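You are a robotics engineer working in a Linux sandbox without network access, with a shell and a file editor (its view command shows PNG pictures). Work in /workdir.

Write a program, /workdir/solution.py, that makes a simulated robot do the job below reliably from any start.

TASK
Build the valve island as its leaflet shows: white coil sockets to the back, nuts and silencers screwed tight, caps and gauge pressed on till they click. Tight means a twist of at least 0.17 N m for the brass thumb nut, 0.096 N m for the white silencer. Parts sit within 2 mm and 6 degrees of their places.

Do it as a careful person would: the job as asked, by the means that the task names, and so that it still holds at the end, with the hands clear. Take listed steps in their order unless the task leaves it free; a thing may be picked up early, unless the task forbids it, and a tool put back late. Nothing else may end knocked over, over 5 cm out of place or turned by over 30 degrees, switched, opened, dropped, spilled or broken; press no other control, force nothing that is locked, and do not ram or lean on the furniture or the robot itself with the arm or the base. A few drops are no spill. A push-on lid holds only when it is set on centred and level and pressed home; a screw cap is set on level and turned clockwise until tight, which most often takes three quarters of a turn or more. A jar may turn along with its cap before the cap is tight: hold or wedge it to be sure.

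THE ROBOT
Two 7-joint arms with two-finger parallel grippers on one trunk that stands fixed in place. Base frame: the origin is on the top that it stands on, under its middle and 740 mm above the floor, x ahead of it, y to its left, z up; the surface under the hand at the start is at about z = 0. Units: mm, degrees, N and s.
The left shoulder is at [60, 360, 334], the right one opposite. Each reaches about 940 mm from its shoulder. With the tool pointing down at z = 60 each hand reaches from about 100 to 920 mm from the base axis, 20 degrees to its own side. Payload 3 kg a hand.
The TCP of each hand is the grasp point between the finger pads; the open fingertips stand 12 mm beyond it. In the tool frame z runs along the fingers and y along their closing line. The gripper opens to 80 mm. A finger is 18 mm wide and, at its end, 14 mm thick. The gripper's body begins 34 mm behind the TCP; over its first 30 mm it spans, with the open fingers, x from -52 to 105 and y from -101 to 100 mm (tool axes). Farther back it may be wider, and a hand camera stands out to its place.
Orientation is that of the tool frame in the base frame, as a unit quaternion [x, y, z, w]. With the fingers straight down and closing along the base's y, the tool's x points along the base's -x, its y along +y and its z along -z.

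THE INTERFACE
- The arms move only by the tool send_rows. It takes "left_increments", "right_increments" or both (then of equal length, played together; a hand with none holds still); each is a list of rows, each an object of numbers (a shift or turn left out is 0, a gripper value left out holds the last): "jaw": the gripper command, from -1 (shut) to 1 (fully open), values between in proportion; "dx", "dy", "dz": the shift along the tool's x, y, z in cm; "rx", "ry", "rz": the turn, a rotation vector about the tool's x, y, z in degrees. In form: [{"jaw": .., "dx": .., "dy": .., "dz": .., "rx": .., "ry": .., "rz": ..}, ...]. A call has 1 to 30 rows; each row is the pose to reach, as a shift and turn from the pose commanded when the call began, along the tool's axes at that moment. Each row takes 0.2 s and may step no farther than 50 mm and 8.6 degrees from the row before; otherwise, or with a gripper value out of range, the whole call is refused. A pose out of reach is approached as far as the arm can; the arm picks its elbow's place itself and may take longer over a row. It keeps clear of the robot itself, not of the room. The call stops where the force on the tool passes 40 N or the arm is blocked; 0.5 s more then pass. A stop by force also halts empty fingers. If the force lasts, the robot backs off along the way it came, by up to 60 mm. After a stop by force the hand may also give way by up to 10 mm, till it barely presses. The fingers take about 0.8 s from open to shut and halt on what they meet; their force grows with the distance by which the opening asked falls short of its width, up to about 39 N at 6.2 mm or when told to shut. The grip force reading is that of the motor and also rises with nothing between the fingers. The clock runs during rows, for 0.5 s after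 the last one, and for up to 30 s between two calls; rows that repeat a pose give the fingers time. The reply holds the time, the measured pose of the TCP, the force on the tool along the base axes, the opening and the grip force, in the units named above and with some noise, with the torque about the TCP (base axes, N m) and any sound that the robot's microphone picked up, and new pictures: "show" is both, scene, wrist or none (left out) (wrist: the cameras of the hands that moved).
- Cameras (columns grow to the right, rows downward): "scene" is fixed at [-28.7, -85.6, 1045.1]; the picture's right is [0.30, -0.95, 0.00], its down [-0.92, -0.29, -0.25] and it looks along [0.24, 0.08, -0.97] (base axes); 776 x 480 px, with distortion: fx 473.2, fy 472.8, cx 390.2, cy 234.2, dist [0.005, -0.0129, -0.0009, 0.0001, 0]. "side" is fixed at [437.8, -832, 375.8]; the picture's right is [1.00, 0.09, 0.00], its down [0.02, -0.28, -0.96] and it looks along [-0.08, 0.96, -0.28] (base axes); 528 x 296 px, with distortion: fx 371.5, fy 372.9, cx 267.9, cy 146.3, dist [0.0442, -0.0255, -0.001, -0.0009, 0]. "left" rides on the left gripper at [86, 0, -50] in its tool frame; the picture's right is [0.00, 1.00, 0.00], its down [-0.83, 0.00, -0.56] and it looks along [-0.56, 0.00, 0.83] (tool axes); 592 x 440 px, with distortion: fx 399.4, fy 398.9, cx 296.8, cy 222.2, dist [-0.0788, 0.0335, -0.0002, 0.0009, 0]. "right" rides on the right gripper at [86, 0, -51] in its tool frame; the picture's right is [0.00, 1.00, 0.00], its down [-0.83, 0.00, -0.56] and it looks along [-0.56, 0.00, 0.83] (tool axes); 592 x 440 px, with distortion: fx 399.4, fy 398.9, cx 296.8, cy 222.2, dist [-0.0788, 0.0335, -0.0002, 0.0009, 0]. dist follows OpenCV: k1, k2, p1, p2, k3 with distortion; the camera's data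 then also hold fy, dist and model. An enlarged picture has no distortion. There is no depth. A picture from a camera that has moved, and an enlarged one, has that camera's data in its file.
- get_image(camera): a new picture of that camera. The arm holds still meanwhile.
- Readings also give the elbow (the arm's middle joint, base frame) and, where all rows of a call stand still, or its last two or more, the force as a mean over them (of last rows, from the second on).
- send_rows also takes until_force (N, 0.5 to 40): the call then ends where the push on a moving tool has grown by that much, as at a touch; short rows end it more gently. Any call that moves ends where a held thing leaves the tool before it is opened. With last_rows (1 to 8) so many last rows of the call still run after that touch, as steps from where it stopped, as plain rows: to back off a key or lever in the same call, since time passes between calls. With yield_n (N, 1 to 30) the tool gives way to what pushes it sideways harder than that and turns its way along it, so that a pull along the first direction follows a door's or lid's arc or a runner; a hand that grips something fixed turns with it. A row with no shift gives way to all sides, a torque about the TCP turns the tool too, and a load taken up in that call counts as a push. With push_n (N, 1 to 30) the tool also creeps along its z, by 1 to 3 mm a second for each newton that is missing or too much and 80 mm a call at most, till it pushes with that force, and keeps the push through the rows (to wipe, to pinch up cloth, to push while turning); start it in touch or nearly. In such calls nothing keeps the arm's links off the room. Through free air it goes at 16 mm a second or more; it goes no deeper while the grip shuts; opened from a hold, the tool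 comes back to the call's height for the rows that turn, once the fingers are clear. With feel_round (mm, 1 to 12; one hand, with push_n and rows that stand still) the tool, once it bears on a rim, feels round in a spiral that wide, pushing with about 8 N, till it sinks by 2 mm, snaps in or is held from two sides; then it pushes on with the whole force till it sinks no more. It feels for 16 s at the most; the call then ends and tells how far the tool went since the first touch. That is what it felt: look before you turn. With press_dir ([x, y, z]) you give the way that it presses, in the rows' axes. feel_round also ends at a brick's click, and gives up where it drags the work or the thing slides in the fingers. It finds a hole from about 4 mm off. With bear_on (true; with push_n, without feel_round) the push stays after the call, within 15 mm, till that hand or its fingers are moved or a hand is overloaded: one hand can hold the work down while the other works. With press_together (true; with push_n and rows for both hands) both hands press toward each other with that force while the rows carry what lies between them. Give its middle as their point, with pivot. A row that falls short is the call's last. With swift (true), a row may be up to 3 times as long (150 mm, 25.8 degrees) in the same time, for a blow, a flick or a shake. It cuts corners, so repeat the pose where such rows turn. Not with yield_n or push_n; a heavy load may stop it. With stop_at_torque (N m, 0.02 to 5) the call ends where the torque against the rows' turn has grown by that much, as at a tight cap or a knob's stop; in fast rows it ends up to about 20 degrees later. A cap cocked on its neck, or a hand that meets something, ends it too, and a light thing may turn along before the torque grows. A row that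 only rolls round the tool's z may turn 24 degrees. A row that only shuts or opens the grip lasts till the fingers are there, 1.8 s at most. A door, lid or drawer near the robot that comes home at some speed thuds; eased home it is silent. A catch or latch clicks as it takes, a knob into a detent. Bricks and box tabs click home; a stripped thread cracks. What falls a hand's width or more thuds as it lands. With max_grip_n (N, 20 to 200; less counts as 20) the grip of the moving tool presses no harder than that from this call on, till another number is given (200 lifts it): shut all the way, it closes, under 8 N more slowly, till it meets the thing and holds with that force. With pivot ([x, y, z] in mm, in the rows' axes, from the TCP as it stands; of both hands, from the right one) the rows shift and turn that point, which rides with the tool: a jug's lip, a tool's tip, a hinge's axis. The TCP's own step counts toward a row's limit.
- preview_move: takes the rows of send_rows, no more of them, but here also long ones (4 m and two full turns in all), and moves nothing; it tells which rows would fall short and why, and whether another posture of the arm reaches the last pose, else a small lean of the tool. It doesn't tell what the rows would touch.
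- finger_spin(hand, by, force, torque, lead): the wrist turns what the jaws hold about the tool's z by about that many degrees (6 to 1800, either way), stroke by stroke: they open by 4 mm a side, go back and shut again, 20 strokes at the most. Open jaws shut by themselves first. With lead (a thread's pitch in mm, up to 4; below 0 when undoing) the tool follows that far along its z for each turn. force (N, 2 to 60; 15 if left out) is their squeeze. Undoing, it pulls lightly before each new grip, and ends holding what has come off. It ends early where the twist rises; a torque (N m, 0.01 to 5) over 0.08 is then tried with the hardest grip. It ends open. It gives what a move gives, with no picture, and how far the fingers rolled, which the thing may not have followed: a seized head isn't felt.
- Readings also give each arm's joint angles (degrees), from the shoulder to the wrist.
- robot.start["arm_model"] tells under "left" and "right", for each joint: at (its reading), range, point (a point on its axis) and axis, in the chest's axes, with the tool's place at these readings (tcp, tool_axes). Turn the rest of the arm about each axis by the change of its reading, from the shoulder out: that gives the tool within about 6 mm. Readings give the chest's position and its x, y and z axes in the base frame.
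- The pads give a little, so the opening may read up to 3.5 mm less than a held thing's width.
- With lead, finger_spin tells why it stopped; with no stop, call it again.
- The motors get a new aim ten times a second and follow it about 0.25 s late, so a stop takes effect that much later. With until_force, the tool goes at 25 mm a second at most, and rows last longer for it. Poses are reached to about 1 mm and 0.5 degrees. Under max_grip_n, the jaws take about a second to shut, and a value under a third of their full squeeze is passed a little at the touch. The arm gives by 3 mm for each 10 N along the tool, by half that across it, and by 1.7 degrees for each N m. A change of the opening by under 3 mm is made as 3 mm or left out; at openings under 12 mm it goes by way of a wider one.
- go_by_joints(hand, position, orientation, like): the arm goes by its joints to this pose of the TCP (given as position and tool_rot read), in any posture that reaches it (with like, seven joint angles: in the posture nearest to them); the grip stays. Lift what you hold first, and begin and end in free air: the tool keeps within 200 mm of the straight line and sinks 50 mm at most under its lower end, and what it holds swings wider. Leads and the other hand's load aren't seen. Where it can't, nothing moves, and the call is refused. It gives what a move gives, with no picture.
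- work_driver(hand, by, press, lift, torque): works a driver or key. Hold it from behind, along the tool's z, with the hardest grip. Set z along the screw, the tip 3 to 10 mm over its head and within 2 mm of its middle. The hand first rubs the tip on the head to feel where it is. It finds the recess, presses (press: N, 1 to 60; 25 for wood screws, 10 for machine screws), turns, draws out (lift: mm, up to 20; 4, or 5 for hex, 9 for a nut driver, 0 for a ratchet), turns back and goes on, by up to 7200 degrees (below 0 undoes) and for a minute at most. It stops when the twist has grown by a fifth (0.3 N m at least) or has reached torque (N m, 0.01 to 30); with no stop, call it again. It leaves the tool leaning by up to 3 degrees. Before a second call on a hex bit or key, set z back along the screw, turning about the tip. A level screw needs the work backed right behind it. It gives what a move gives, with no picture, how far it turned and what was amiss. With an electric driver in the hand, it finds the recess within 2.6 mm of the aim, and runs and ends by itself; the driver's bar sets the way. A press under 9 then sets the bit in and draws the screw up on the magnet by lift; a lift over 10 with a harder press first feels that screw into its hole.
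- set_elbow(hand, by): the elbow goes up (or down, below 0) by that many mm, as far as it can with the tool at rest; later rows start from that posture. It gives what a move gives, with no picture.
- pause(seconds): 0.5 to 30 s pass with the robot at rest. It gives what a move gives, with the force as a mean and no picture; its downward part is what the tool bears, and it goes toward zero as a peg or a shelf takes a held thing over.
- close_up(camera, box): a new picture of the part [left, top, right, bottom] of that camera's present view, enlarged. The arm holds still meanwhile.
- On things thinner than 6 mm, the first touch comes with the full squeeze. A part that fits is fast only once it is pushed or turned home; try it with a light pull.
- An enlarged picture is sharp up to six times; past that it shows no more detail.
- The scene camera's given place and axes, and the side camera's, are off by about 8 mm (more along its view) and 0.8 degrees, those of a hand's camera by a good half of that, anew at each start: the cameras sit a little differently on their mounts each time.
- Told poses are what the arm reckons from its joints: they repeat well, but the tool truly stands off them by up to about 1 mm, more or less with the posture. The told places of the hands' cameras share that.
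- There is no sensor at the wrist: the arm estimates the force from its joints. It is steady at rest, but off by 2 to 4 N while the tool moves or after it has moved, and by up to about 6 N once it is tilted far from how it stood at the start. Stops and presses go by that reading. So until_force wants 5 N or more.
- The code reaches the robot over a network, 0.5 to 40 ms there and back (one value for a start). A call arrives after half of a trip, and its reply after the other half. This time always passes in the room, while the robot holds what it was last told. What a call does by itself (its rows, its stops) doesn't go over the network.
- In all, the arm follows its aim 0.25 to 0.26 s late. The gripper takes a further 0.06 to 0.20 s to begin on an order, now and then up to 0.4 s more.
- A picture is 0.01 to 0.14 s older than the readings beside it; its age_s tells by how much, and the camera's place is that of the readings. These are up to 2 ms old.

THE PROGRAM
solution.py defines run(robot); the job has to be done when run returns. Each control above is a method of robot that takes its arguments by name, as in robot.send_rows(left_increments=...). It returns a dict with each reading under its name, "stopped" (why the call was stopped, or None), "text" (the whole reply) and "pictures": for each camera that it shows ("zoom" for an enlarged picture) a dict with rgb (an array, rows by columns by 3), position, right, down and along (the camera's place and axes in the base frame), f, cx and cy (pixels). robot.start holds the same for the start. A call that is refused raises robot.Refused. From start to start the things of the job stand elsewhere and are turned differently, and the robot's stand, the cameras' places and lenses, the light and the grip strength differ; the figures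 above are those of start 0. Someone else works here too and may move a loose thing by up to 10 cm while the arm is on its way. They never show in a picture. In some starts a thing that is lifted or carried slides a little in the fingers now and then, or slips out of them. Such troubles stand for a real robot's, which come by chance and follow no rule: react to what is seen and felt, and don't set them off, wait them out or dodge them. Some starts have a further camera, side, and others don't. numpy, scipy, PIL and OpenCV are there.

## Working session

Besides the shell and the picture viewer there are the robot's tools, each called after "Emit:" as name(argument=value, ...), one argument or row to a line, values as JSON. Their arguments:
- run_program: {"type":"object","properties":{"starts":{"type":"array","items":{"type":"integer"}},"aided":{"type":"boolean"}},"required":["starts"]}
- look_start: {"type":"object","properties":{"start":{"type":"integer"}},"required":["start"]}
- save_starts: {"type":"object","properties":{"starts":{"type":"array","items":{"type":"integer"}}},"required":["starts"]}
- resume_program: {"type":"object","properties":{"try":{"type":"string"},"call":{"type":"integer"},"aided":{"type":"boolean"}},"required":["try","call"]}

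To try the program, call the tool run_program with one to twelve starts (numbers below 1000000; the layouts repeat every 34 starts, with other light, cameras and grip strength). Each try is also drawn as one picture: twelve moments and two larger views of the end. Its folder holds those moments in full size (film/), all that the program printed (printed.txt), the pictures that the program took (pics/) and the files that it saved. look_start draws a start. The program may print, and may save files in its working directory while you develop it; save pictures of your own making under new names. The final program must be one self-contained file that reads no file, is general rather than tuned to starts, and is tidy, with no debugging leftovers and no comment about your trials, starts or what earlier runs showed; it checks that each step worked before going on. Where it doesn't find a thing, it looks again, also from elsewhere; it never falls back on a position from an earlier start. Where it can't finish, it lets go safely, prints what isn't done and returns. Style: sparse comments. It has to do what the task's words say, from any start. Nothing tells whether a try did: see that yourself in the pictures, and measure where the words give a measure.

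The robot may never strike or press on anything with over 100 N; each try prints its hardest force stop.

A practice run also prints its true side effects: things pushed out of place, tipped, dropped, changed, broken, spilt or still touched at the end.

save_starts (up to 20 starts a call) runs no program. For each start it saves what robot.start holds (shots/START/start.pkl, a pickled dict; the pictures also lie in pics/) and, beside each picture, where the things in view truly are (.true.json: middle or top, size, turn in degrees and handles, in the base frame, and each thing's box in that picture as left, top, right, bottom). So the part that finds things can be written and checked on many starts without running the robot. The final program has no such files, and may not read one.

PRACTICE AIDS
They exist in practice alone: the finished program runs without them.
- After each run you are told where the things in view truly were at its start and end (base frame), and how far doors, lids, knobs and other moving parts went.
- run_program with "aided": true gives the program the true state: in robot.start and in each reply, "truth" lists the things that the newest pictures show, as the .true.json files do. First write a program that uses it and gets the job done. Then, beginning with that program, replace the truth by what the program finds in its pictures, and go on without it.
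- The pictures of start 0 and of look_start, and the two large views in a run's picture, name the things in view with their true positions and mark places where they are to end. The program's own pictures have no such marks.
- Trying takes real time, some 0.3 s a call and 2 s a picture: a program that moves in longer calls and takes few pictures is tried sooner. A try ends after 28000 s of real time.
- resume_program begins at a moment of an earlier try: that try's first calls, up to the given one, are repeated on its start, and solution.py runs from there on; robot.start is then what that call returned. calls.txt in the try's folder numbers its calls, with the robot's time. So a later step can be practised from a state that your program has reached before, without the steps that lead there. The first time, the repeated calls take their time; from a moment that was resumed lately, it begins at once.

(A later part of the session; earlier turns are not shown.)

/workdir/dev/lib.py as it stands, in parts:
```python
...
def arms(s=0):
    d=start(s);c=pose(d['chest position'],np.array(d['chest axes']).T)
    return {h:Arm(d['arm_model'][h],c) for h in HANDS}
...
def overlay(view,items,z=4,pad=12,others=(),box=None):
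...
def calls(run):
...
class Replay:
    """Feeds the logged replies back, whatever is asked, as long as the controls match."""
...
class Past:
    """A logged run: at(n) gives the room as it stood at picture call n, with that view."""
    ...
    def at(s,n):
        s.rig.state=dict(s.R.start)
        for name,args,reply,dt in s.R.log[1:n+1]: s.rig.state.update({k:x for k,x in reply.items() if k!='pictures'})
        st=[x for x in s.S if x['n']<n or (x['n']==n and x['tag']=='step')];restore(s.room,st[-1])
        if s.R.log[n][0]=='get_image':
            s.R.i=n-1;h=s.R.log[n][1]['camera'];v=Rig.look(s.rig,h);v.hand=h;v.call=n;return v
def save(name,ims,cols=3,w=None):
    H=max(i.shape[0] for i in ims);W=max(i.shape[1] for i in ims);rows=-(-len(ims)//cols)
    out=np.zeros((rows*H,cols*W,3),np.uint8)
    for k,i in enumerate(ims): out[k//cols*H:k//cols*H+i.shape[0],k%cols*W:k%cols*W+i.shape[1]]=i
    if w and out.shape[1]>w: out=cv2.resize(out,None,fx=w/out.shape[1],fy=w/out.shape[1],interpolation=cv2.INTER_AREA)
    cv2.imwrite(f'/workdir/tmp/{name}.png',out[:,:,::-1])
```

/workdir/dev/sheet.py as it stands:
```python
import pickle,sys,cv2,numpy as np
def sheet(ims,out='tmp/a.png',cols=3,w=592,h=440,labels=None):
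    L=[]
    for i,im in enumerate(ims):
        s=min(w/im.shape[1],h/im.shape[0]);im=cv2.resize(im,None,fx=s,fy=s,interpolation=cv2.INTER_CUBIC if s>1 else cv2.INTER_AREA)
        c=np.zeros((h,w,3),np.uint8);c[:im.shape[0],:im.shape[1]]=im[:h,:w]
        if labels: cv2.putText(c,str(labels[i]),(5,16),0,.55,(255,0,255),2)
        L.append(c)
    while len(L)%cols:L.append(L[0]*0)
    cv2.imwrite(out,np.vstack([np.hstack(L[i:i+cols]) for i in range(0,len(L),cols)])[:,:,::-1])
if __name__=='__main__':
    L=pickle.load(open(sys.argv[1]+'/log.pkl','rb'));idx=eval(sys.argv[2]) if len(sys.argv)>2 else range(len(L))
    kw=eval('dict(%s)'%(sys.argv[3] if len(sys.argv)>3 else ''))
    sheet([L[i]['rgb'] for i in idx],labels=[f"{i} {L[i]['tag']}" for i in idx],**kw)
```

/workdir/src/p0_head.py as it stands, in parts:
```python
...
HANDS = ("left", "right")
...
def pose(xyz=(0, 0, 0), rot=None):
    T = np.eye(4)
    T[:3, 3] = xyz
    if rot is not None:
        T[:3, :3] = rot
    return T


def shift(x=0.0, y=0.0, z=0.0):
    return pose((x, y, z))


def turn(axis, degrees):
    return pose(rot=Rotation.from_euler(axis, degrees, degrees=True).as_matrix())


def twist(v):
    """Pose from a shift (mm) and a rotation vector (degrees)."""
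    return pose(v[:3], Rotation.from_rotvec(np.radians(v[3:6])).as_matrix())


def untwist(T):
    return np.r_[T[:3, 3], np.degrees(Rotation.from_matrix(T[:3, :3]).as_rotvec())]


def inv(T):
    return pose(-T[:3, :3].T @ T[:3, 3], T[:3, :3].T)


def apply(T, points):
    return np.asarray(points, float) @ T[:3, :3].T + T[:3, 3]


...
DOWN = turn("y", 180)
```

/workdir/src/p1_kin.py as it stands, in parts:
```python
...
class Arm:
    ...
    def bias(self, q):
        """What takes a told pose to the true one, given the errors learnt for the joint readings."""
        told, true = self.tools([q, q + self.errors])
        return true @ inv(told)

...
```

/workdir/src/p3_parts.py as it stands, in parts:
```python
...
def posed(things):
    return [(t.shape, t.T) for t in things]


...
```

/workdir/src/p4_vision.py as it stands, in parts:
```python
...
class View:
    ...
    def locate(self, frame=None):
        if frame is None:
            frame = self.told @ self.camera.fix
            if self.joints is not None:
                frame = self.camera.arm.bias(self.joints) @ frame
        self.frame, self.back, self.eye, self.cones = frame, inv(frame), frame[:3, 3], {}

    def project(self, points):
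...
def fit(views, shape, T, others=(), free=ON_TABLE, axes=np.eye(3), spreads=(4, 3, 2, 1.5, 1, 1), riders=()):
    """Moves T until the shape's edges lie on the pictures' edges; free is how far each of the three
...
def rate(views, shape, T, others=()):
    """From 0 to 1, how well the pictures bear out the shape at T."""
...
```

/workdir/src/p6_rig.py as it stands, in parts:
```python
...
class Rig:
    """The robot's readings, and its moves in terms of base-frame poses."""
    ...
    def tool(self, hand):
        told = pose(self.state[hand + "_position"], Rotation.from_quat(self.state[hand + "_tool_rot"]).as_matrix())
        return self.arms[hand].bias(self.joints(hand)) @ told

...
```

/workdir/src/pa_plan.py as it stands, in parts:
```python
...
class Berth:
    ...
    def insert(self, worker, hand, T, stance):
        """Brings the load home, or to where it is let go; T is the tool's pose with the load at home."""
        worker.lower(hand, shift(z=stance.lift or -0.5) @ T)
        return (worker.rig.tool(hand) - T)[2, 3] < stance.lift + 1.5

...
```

```bash
cd /workdir && cat > /tmp/b.py <<'E'
import sys;sys.path.insert(0,'/workdir/dev')
from lib import *
D=pickle.load(open('/workdir/tmp/ba7.pkl','rb'))
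for s,data in D.items():
  rig=Rig(Replay(f'007_start{s}'));R={}
  for d in data:
    v=rig.lenses[d['hand']];v.locate(d['frame']);p=d['own'];X=apply(d['T'],p)
    r=((d['seen']-v.project(X))*d['normal']).sum(1);mm=r*np.linalg.norm(X-v.eye,axis=1)/400
    top=abs(p[:,2])<.1;e=apply(inv(d['T']),v.eye)
    for k,m in dict(dots=d['hole']&(abs(p[:,0])<70),exh=d['hole']&(p[:,0]>100),gau=d['hole']&(p[:,0]<-100),
        longrim=top&~d['hole']&(abs(p[:,1])>39.5)&(p[:,1]*e[1]<1600),longin=top&~d['hole']&(abs(p[:,1])>39.5)&(p[:,1]*e[1]>1600),endrim=top&(abs(p[:,0])>149.5)&(p[:,0]*e[0]<22500),endin=top&(abs(p[:,0])>149.5)&(p[:,0]*e[0]>22500),
        pin=(p[:,2]>.1)&(abs(p[:,0])<60),stud=(p[:,2]>.1)&(abs(p[:,0])>60),low=p[:,2]<-27).items(): R.setdefault(k,[]).append(np.c_[r[m],mm[m]])
  print(s,' '.join(f'{k} {np.vstack(x)[:,1].mean():.2f}/{np.vstack(x)[:,0].std():.2f}px({len(np.vstack(x))})' for k,x in R.items()))
def told(r,h): return pose(r[h+'_position'],Rotation.from_quat(r[h+'_tool_rot']).as_matrix())
for s in (1,6,20):
    L=calls(f'007_start{s}')
    for h in HANDS:
        E=np.array([np.array(r[h+'_position'])-a['position'] for name,a,r,dt in L if name=='go_by_joints' and a['hand']==h and 'refused' not in r]);print(s,h,E.mean(0),E.std(0))
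E
timeout 500 python3 -u /tmp/b.py
```

```text
1 dots -0.22/0.20px(4682) exh -0.14/0.15px(539) gau -0.21/0.18px(288) longrim 0.02/0.18px(2399) longin 0.02/0.14px(429) endrim -0.05/0.17px(465) endin 0.00/0.19px(201) pin -0.04/0.60px(5785) stud -0.11/0.48px(2108) low -0.32/0.36px(648)
2 dots -0.14/0.20px(3444) exh -0.11/0.13px(386) gau -0.14/0.22px(251) longrim 0.03/0.18px(2045) longin 0.01/0.17px(344) endrim -0.07/0.19px(453) endin -0.02/0.18px(49) pin 0.00/0.59px(4453) stud -0.07/0.47px(1790) low -0.27/0.39px(400)
6 dots -0.21/0.23px(4555) exh -0.18/0.20px(692) gau -0.26/0.26px(360) longrim 0.02/0.18px(2890) longin 0.04/0.24px(689) endrim -0.05/0.21px(609) endin 0.01/0.18px(249) pin 0.06/0.60px(7801) stud -0.09/0.51px(2440) low -0.28/0.32px(798)
18 dots -0.22/0.25px(3508) exh -0.17/0.19px(355) gau -0.19/0.35px(237) longrim 0.03/0.17px(1890) longin 0.03/0.17px(241) endrim -0.06/0.20px(312) endin -0.01/0.20px(114) pin -0.02/0.60px(4397) stud -0.10/0.47px(1427) low -0.33/0.39px(388)
20 dots -0.33/0.33px(4912) exh -0.33/0.37px(607) gau -0.28/0.38px(301) longrim 0.02/0.21px(2478) longin 0.05/0.24px(473) endrim -0.09/0.24px(544) endin -0.01/0.20px(231) pin -0.06/0.63px(6198) stud -0.12/0.51px(2152) low -0.34/0.37px(675)
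1 left [-0.1   0.11 -0.11] [0.32 0.45 0.3 ]
1 right [ 0.01  0.13 -0.03] [0.33 0.41 0.29]
6 left [ 0.08  0.04 -0.05] [0.42 0.38 0.34]
6 right [-0.03  0.03  0.06] [0.36 0.42 0.32]
20 left [ 0.03  0.18 -0.01] [0.42 0.5  0.33]
20 right [-0.09 -0.03 -0.03] [0.3  0.39 0.29]
```

```bash
cd /workdir && cat > /tmp/b.py <<'E'
import sys;sys.path.insert(0,'/workdir/dev')
from lib import *
D=pickle.load(open('/workdir/tmp/ba7.pkl','rb'))
def told(r,h): return pose(r[h+'_position'],Rotation.from_quat(r[h+'_tool_rot']).as_matrix())
for s,data in D.items():
  R=Replay(f'007_start{s}');rig=Rig(R);M0=shift(293,{2:130,18:-20}.get(s,30),28)@turn('z',-90)
  for h in HANDS:
    ds=[d for d in data if d['hand']==h];v=rig.lenses[h];arm=rig.arms[h]
    for d in ds: d['tool']=told([c[2] for c in R.log[:d['n']] if 'left_position' in c[2]][-1],h)
    m0=inv(ds[0]['tool'])@ds[0]['told']
    def r1(x): return np.concatenate([untwist(inv(d['told'])@shift(*x[6:9])@pose(d['tool'][:3,3],(twist(np.r_[0,0,0,x[9:]])@d['tool'])[:3,:3])@m0@twist(x[:6]))*(1,1,1,3,3,3) for d in ds])
    x=least_squares(r1,np.zeros(12)).x;b=x[6:9];print(s,h,'b',b,'rot',x[9:],r1(x).reshape(-1,6).std(0)/(1,1,1,3,3,3))
    for name,bb,pr in (('joints',0*b,[1e-4]*6+[.1]*7),('b+joints',b,[1e-4]*6+[.1]*7),('b+t+j',b,[3,3,3,1e-4,1e-4,1e-4]+[.1]*7),('b only',b,[1e-4]*13)):
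        prior=np.r_[10,10,10,1,1,1,pr]
        def miss(x):
            arm.errors=x[12:];out=[]
            for d in ds:
                v.locate(M0@twist(x[6:12])@inv(M0)@arm.bias(d['q'])@shift(*-bb)@d['told']@twist(x[:6]));g=d['own'][:,2]>-.1
                v2=copy.copy(v);v2.locate(d['frame'])
                w=np.sqrt(d['w'][g]/d['w'][g].sum())*np.linalg.norm(v.eye-M0[:3,3])/400
                out.append(w*((v.project(apply(M0,d['own'][g]))-v2.project(apply(d['T'],d['own'][g])))*d['normal'][g]).sum(1))
            return out
        x=least_squares(lambda y:np.concatenate([.06*y,*miss(y*prior)]),np.zeros(19)).x*prior
        print('    %-9s rms %.3f'%(name,np.sqrt(np.mean([m@m for m in miss(x)]))),x[:6],x[6:9] if 't+' in name else '',x[12:] if 'j' in name else '')
E
timeout 500 python3 -u /tmp/b.py
```

```text
1 left b [ 1.03 -0.29 -0.25] rot [-0.05 -0.02  0.01] [0.12 0.12 0.15 0.03 0.04 0.05]
    joints    rms 0.361 [ -3.82   1.69 -11.15   0.03  -0.5    0.01]  [ 0.09  0.01 -0.01  0.04 -0.04  0.05 -0.01]
    b+joints  rms 0.400 [ -3.52   1.47 -10.87   0.03  -0.57   0.04]  [ 0.03  0.04 -0.06 -0.04 -0.05  0.05  0.01]
    b+t+j     rms 0.332 [ -3.78   1.13 -10.41  -0.02  -0.52   0.04] [0.82 0.56 0.65] [-0.04  0.03 -0.    0.07 -0.03  0.01  0.  ]
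    b only    rms 0.449 [ -4.06   1.67 -11.17   0.07  -0.46   0.05]  
1 right b [0.03 0.39 0.77] rot [-0.04 -0.02  0.08] [0.09 0.15 0.17 0.05 0.04 0.04]
    joints    rms 0.373 [-4.43  0.98  1.98 -0.16  0.16 -0.01]  [ 0.02 -0.05 -0.07  0.12 -0.01 -0.12  0.04]
    b+joints  rms 0.364 [-4.57  1.44  1.41 -0.11  0.19  0.02]  [ 0.08 -0.03 -0.1   0.05 -0.02 -0.07  0.03]
    b+t+j     rms 0.362 [-4.6   1.25  1.64 -0.13  0.19  0.01] [ 0.03 -0.44  0.17] [ 0.03 -0.02 -0.09  0.03 -0.02 -0.08  0.03]
    b only    rms 0.412 [-4.62  1.34  1.72 -0.16  0.19  0.02]  
2 left b [-0.14 -1.15  0.  ] rot [0.02 0.09 0.05] [0.11 0.11 0.21 0.04 0.05 0.05]
    joints    rms 0.238 [ 1.39 -5.18  3.38 -0.36 -0.04  0.21]  [-0.14  0.01 -0.1   0.06 -0.1  -0.1   0.02]
    b+joints  rms 0.233 [ 1.11 -5.16  3.63 -0.35  0.01  0.17]  [ 0.04  0.01 -0.14  0.   -0.1  -0.11  0.02]
    b+t+j     rms 0.204 [ 1.22 -5.39  3.79 -0.39 -0.01  0.17] [0.64 0.29 0.44] [-0.02  0.03 -0.11  0.05 -0.1  -0.11  0.02]
    b only    rms 0.823 [ 1.63 -5.6   3.97 -0.5  -0.11  0.12]  
2 right b [0.39 0.25 0.93] rot [0.05 0.08 0.01] [0.07 0.16 0.14 0.04 0.02 0.04]
    joints    rms 0.177 [ 1.41 -4.33  4.69  0.46  0.16 -0.4 ]  [-0.04  0.    0.03  0.1  -0.01 -0.07 -0.01]
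    b+joints  rms 0.137 [ 1.19 -3.83  4.06  0.52  0.21 -0.41]  [-0.02  0.01  0.01  0.03 -0.01 -0.02 -0.  ]
    b+t+j     rms 0.124 [ 1.15 -3.61  3.88  0.54  0.21 -0.44] [-0.62 -0.28 -0.17] [-0.07 -0.02  0.01  0.08 -0.03 -0.01 -0.  ]
    b only    rms 0.225 [ 1.09 -3.82  4.25  0.53  0.23 -0.43]  
6 left b [ 0.02  0.76 -0.15] rot [-0.07 -0.03 -0.04] [0.18 0.16 0.13 0.04 0.04 0.05]
    joints    rms 0.227 [-0.13  1.72 -2.86  0.06  0.24 -0.24]  [ 0.03  0.07 -0.01 -0.13 -0.02  0.08 -0.  ]
    b+joints  rms 0.209 [-0.26  1.44 -2.64 -0.01  0.26 -0.23]  [-0.05  0.07  0.01 -0.07 -0.02  0.07  0.01]
    b+t+j     rms 0.196 [-0.23  1.64 -2.92  0.02  0.25 -0.23] [-0.3   0.13 -0.3 ] [-0.    0.06  0.   -0.08 -0.02  0.08  0.01]
    b only    rms 0.367 [-0.33  1.68 -2.68  0.04  0.29 -0.2 ]  
6 right b [-0.39 -0.26  0.58] rot [-0.06  0.01 -0.02] [0.2  0.17 0.13 0.05 0.04 0.04]
    joints    rms 0.243 [ 6.84 -6.68  2.25 -0.48 -0.25  0.12]  [-0.02 -0.   -0.05 -0.02 -0.02 -0.03  0.03]
    b+joints  rms 0.216 [ 6.88 -6.39  1.57 -0.48 -0.25  0.16]  [ 0.01  0.01 -0.05  0.   -0.03 -0.    0.02]
    b+t+j     rms 0.213 [ 6.87 -6.33  1.4  -0.48 -0.25  0.16] [-0.21  0.04 -0.12] [ 0.    0.01 -0.05  0.02 -0.03  0.    0.02]
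    b only    rms 0.333 [ 6.66 -6.5   1.39 -0.49 -0.26  0.17]  
18 left b [-0.84 -0.74  0.1 ] rot [ 0.03  0.04 -0.02] [0.11 0.15 0.19 0.05 0.04 0.03]
    joints    rms 0.206 [-0.21  0.46  0.85 -0.62  0.18 -0.08]  [-0.19  0.08 -0.02  0.02  0.04  0.07  0.01]
    b+joints  rms 0.197 [-0.51  0.57  0.84 -0.59  0.25 -0.12]  [-0.02  0.08 -0.06 -0.01  0.08  0.1   0.01]
    b+t+j     rms 0.176 [-0.75  0.47  0.92 -0.63  0.31 -0.08] [0.73 0.27 0.31] [-0.1   0.05 -0.01  0.08  0.09  0.08  0.01]
    b only    rms 0.498 [-0.58  1.24  0.98 -0.37  0.25 -0.14]  
18 right b [ 0.53 -0.31  0.75] rot [ 0.04  0.03 -0.08] [0.12 0.14 0.12 0.05 0.03 0.05]
    joints    rms 0.246 [-0.04 -0.77 -0.57 -0.45  0.42 -0.84]  [ 0.14 -0.01 -0.05  0.02 -0.03 -0.06  0.01]
    b+joints  rms 0.242 [-0.16 -0.48 -1.12 -0.45  0.43 -0.86]  [ 0.08 -0.03 -0.06  0.01 -0.05 -0.03  0.01]
    b+t+j     rms 0.226 [-0.07 -0.3  -1.28 -0.41  0.42 -0.83] [ 0.4   0.48 -0.14] [ 0.17 -0.02 -0.07  0.01 -0.03 -0.03  0.  ]
    b only    rms 0.286 [-0.19 -0.6  -1.08 -0.51  0.4  -0.91]  
20 left b [-0.79  0.53 -0.29] rot [0.03 0.03 0.05] [0.12 0.18 0.18 0.05 0.04 0.04]
    joints    rms 0.570 [ 2.29  0.95  7.21  0.16 -0.25 -0.34]  [ 0.12 -0.02 -0.1  -0.1  -0.04 -0.09  0.05]
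    b+joints  rms 0.476 [ 2.09  0.59  7.63  0.03 -0.2  -0.33]  [ 0.12  0.03 -0.09 -0.03 -0.03 -0.08  0.04]
    b+t+j     rms 0.429 [ 1.77  0.02  8.29 -0.1  -0.13 -0.27] [-0.03  1.23  0.73] [ 0.2   0.1  -0.08  0.02  0.   -0.09  0.04]
    b only    rms 0.723 [ 2.16  0.43  7.42 -0.07 -0.2  -0.35]  
20 right b [-0.17 -0.47  0.43] rot [ 0.05  0.03 -0.13] [0.15 0.2  0.16 0.04 0.05 0.04]
    joints    rms 0.378 [-1.43  1.81 -4.24 -0.06 -0.1   0.09]  [ 0.06 -0.01 -0.07  0.06 -0.   -0.09  0.01]
    b+joints  rms 0.358 [-1.4   2.1  -4.79 -0.05 -0.11  0.1 ]  [ 0.03 -0.01 -0.05  0.09 -0.   -0.06 -0.  ]
    b+t+j     rms 0.355 [-1.39  2.26 -5.1  -0.05 -0.11  0.11] [ 0.02  0.24 -0.28] [ 0.05 -0.   -0.04  0.09  0.   -0.05 -0.  ]
    b only    rms 0.509 [-1.54  1.78 -4.66 -0.06 -0.09  0.12]  
```

```bash
cd /workdir && cat > /tmp/b.py <<'E'
import sys;sys.path.insert(0,'/workdir/dev')
from lib import *
L=calls('007_start1');print(L[143][2]['stopped']);print(L[-1][0],L[-1][2]['right_position'],L[-1][2]['right_tool_rot'])
for n in range(135,142): print(n,L[n][0],L[n][2].get('right_opening'),L[n][2].get('right_gripper_force'),L[n][2].get('right_position'))
L=calls('007_start2');print(L[-1][0],L[-1][2]['left_position'],L[-1][2]['left_tool_rot'])
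for n in range(107,118): print(n,L[n][0],L[n][2].get('left_opening'),L[n][2].get('left_position'),L[n][2].get('left_wrist_force'))
P=Past('007_start1');v=P.at(149);part,held=P.room.loads['right'];tool=v.frame@inv(P.rig.mounts['right']@P.rig.cameras['right'].fix)
T=fit([v],part.shape,P.rig.tool('right')@held,posed(P.room.things),(5,5,5,2,5,2),tool[:3,:3],(4,3,2,1.5,1,1,1));print(untwist(inv(tool)@T@DOWN),rate([v],part.shape,T,posed(P.room.things)))
ims=[overlay(v,[(part.shape,T)],z=3,box=(130,250,470,440))]
P=Past('007_start6');v=P.at(129);part,held=P.room.loads['right'];tool=v.frame@inv(P.rig.mounts['right']@P.rig.cameras['right'].fix)
T=fit([v],part.shape,P.rig.tool('right')@held,posed(P.room.things),(5,5,5,2,5,2),tool[:3,:3],(4,3,2,1.5,1,1,1));print(untwist(inv(tool)@T@DOWN),rate([v],part.shape,T,posed(P.room.things)))
ims+=[overlay(v,[(part.shape,T)],z=3,box=(130,250,470,440))]
v=P.at(35);ims.append(cv2.resize(v.rgb[250:,:340],None,fx=3,fy=3,interpolation=cv2.INTER_CUBIC))
v=P.at(134);ims.append(cv2.resize(v.rgb[250:,130:470],None,fx=3,fy=3,interpolation=cv2.INTER_CUBIC))
save('a',ims,2,1800)
E
timeout 500 python3 -u /tmp/b.py
```

```text
stopped in row 3 (right hand): the force on the tool changed by as much as was asked; the commanded pose now lies on the row's line, as far along as the tool got
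send_rows [293.0, 77.1, 141.4] [0.704, 0.71, -0.008, 0.006]
135 send_rows 51.4 35.6 [316.2, 216.2, 22.6]
136 send_rows 51.4 35.6 [316.3, 215.9, 141.6]
137 go_by_joints 51.1 34.8 [293.1, 81.4, 142.0]
138 preview_move None None None
139 send_rows 51.1 34.9 [292.8, 81.3, 80.9]
140 send_rows 51.1 34.7 [293.3, 81.9, 61.0]
141 get_image None None None
send_rows [292.2, 141.1, 145.7] [0.698, 0.695, 0.123, -0.126]
107 send_rows 65.9 [399.6, 501.0, 24.6] [0.3, -0.6, -1.6]
108 send_rows 51.6 [399.5, 501.0, 24.5] [0.3, -0.7, -1.7]
109 send_rows 51.6 [399.4, 500.4, 145.6] [0.6, -1.4, -2.5]
110 go_by_joints 51.6 [291.6, 143.1, 145.5] [-1.4, -0.7, -1.2]
111 preview_move None None None
112 send_rows 51.6 [292.9, 143.9, 82.7] [0.3, 0.0, -0.3]
113 send_rows 51.6 [292.6, 142.9, 62.6] [1.8, -1.4, -0.3]
114 get_image None None None
115 send_rows 51.6 [292.2, 141.9, 52.7] [0.7, -0.2, 0.3]
116 send_rows 51.6 [292.3, 141.7, 51.5] [0.1, 0.3, 0.8]
117 send_rows 51.6 [292.9, 141.1, 62.1] [-0.3, -0.6, -2.7]
[  0.19   0.32  11.93  -0.5    0.1  179.88] 0.9650441195244153
[ 0.03 -0.17 10.31  0.71 -0.03 -0.14] 0.8190902573445795
```

View /workdir/tmp/a.png

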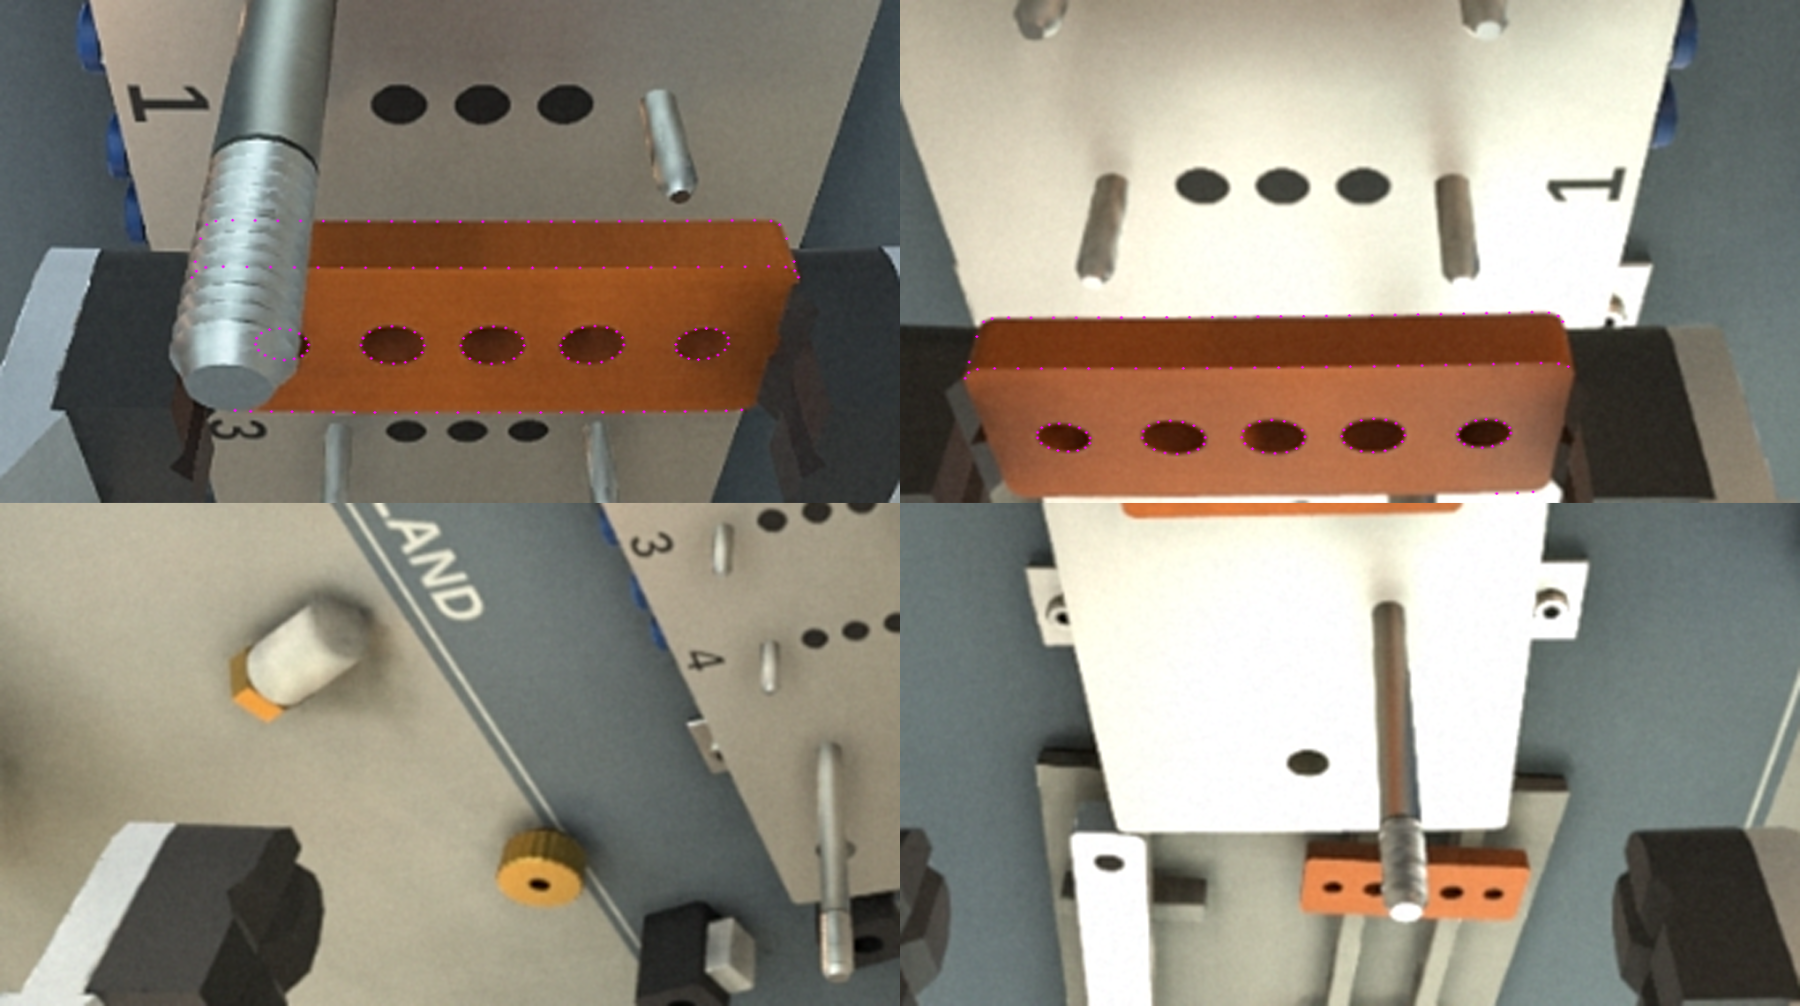

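```bash
cd /workdir && wc -l src/*.py dev/*.py && ls runs
```

```text
    75 src/p0_head.py
   138 src/p1_kin.py
   120 src/p2_shapes.py
   105 src/p3_parts.py
   256 src/p4_vision.py
   246 src/p5_find.py
    85 src/p6_rig.py
   175 src/p7_room.py
   181 src/p8_survey.py
   178 src/p9_finder.py
   207 src/pa_plan.py
   183 src/pb_work.py
    69 src/pc_job.py
    45 dev/ba0.py
    30 dev/ba1.py
    29 dev/ba2.py
    56 dev/base0.py
     5 dev/build.py
    28 dev/col.py
    37 dev/det0.py
    41 dev/dims.py
    26 dev/dims2.py
    26 dev/dims3.py
     6 dev/ed.py
    15 dev/leaf.py
   110 dev/lib.py
    59 dev/logwrap.py
   125 dev/mock.py
    32 dev/ortho.py
    23 dev/reach.py
    14 dev/sheet.py
    11 dev/t1.py
    35 dev/t2.py
    15 dev/t3.py
    10 dev/t4.py
    26 dev/t5.py
     7 dev/t6.py
     6 dev/t_survey.py
     5 dev/times.py
    20 dev/tone.py
     9 dev/tone2.py
  2869 total
003_start10
004_start10
005_start10
005_start22
005_start44
005_start5
006_start0
006_start12
006_start16
006_start25
006_start3
006_start4
006_start7
006_start9
007_start1
007_start17
007_start18
007_start2
007_start20
007_start6
```

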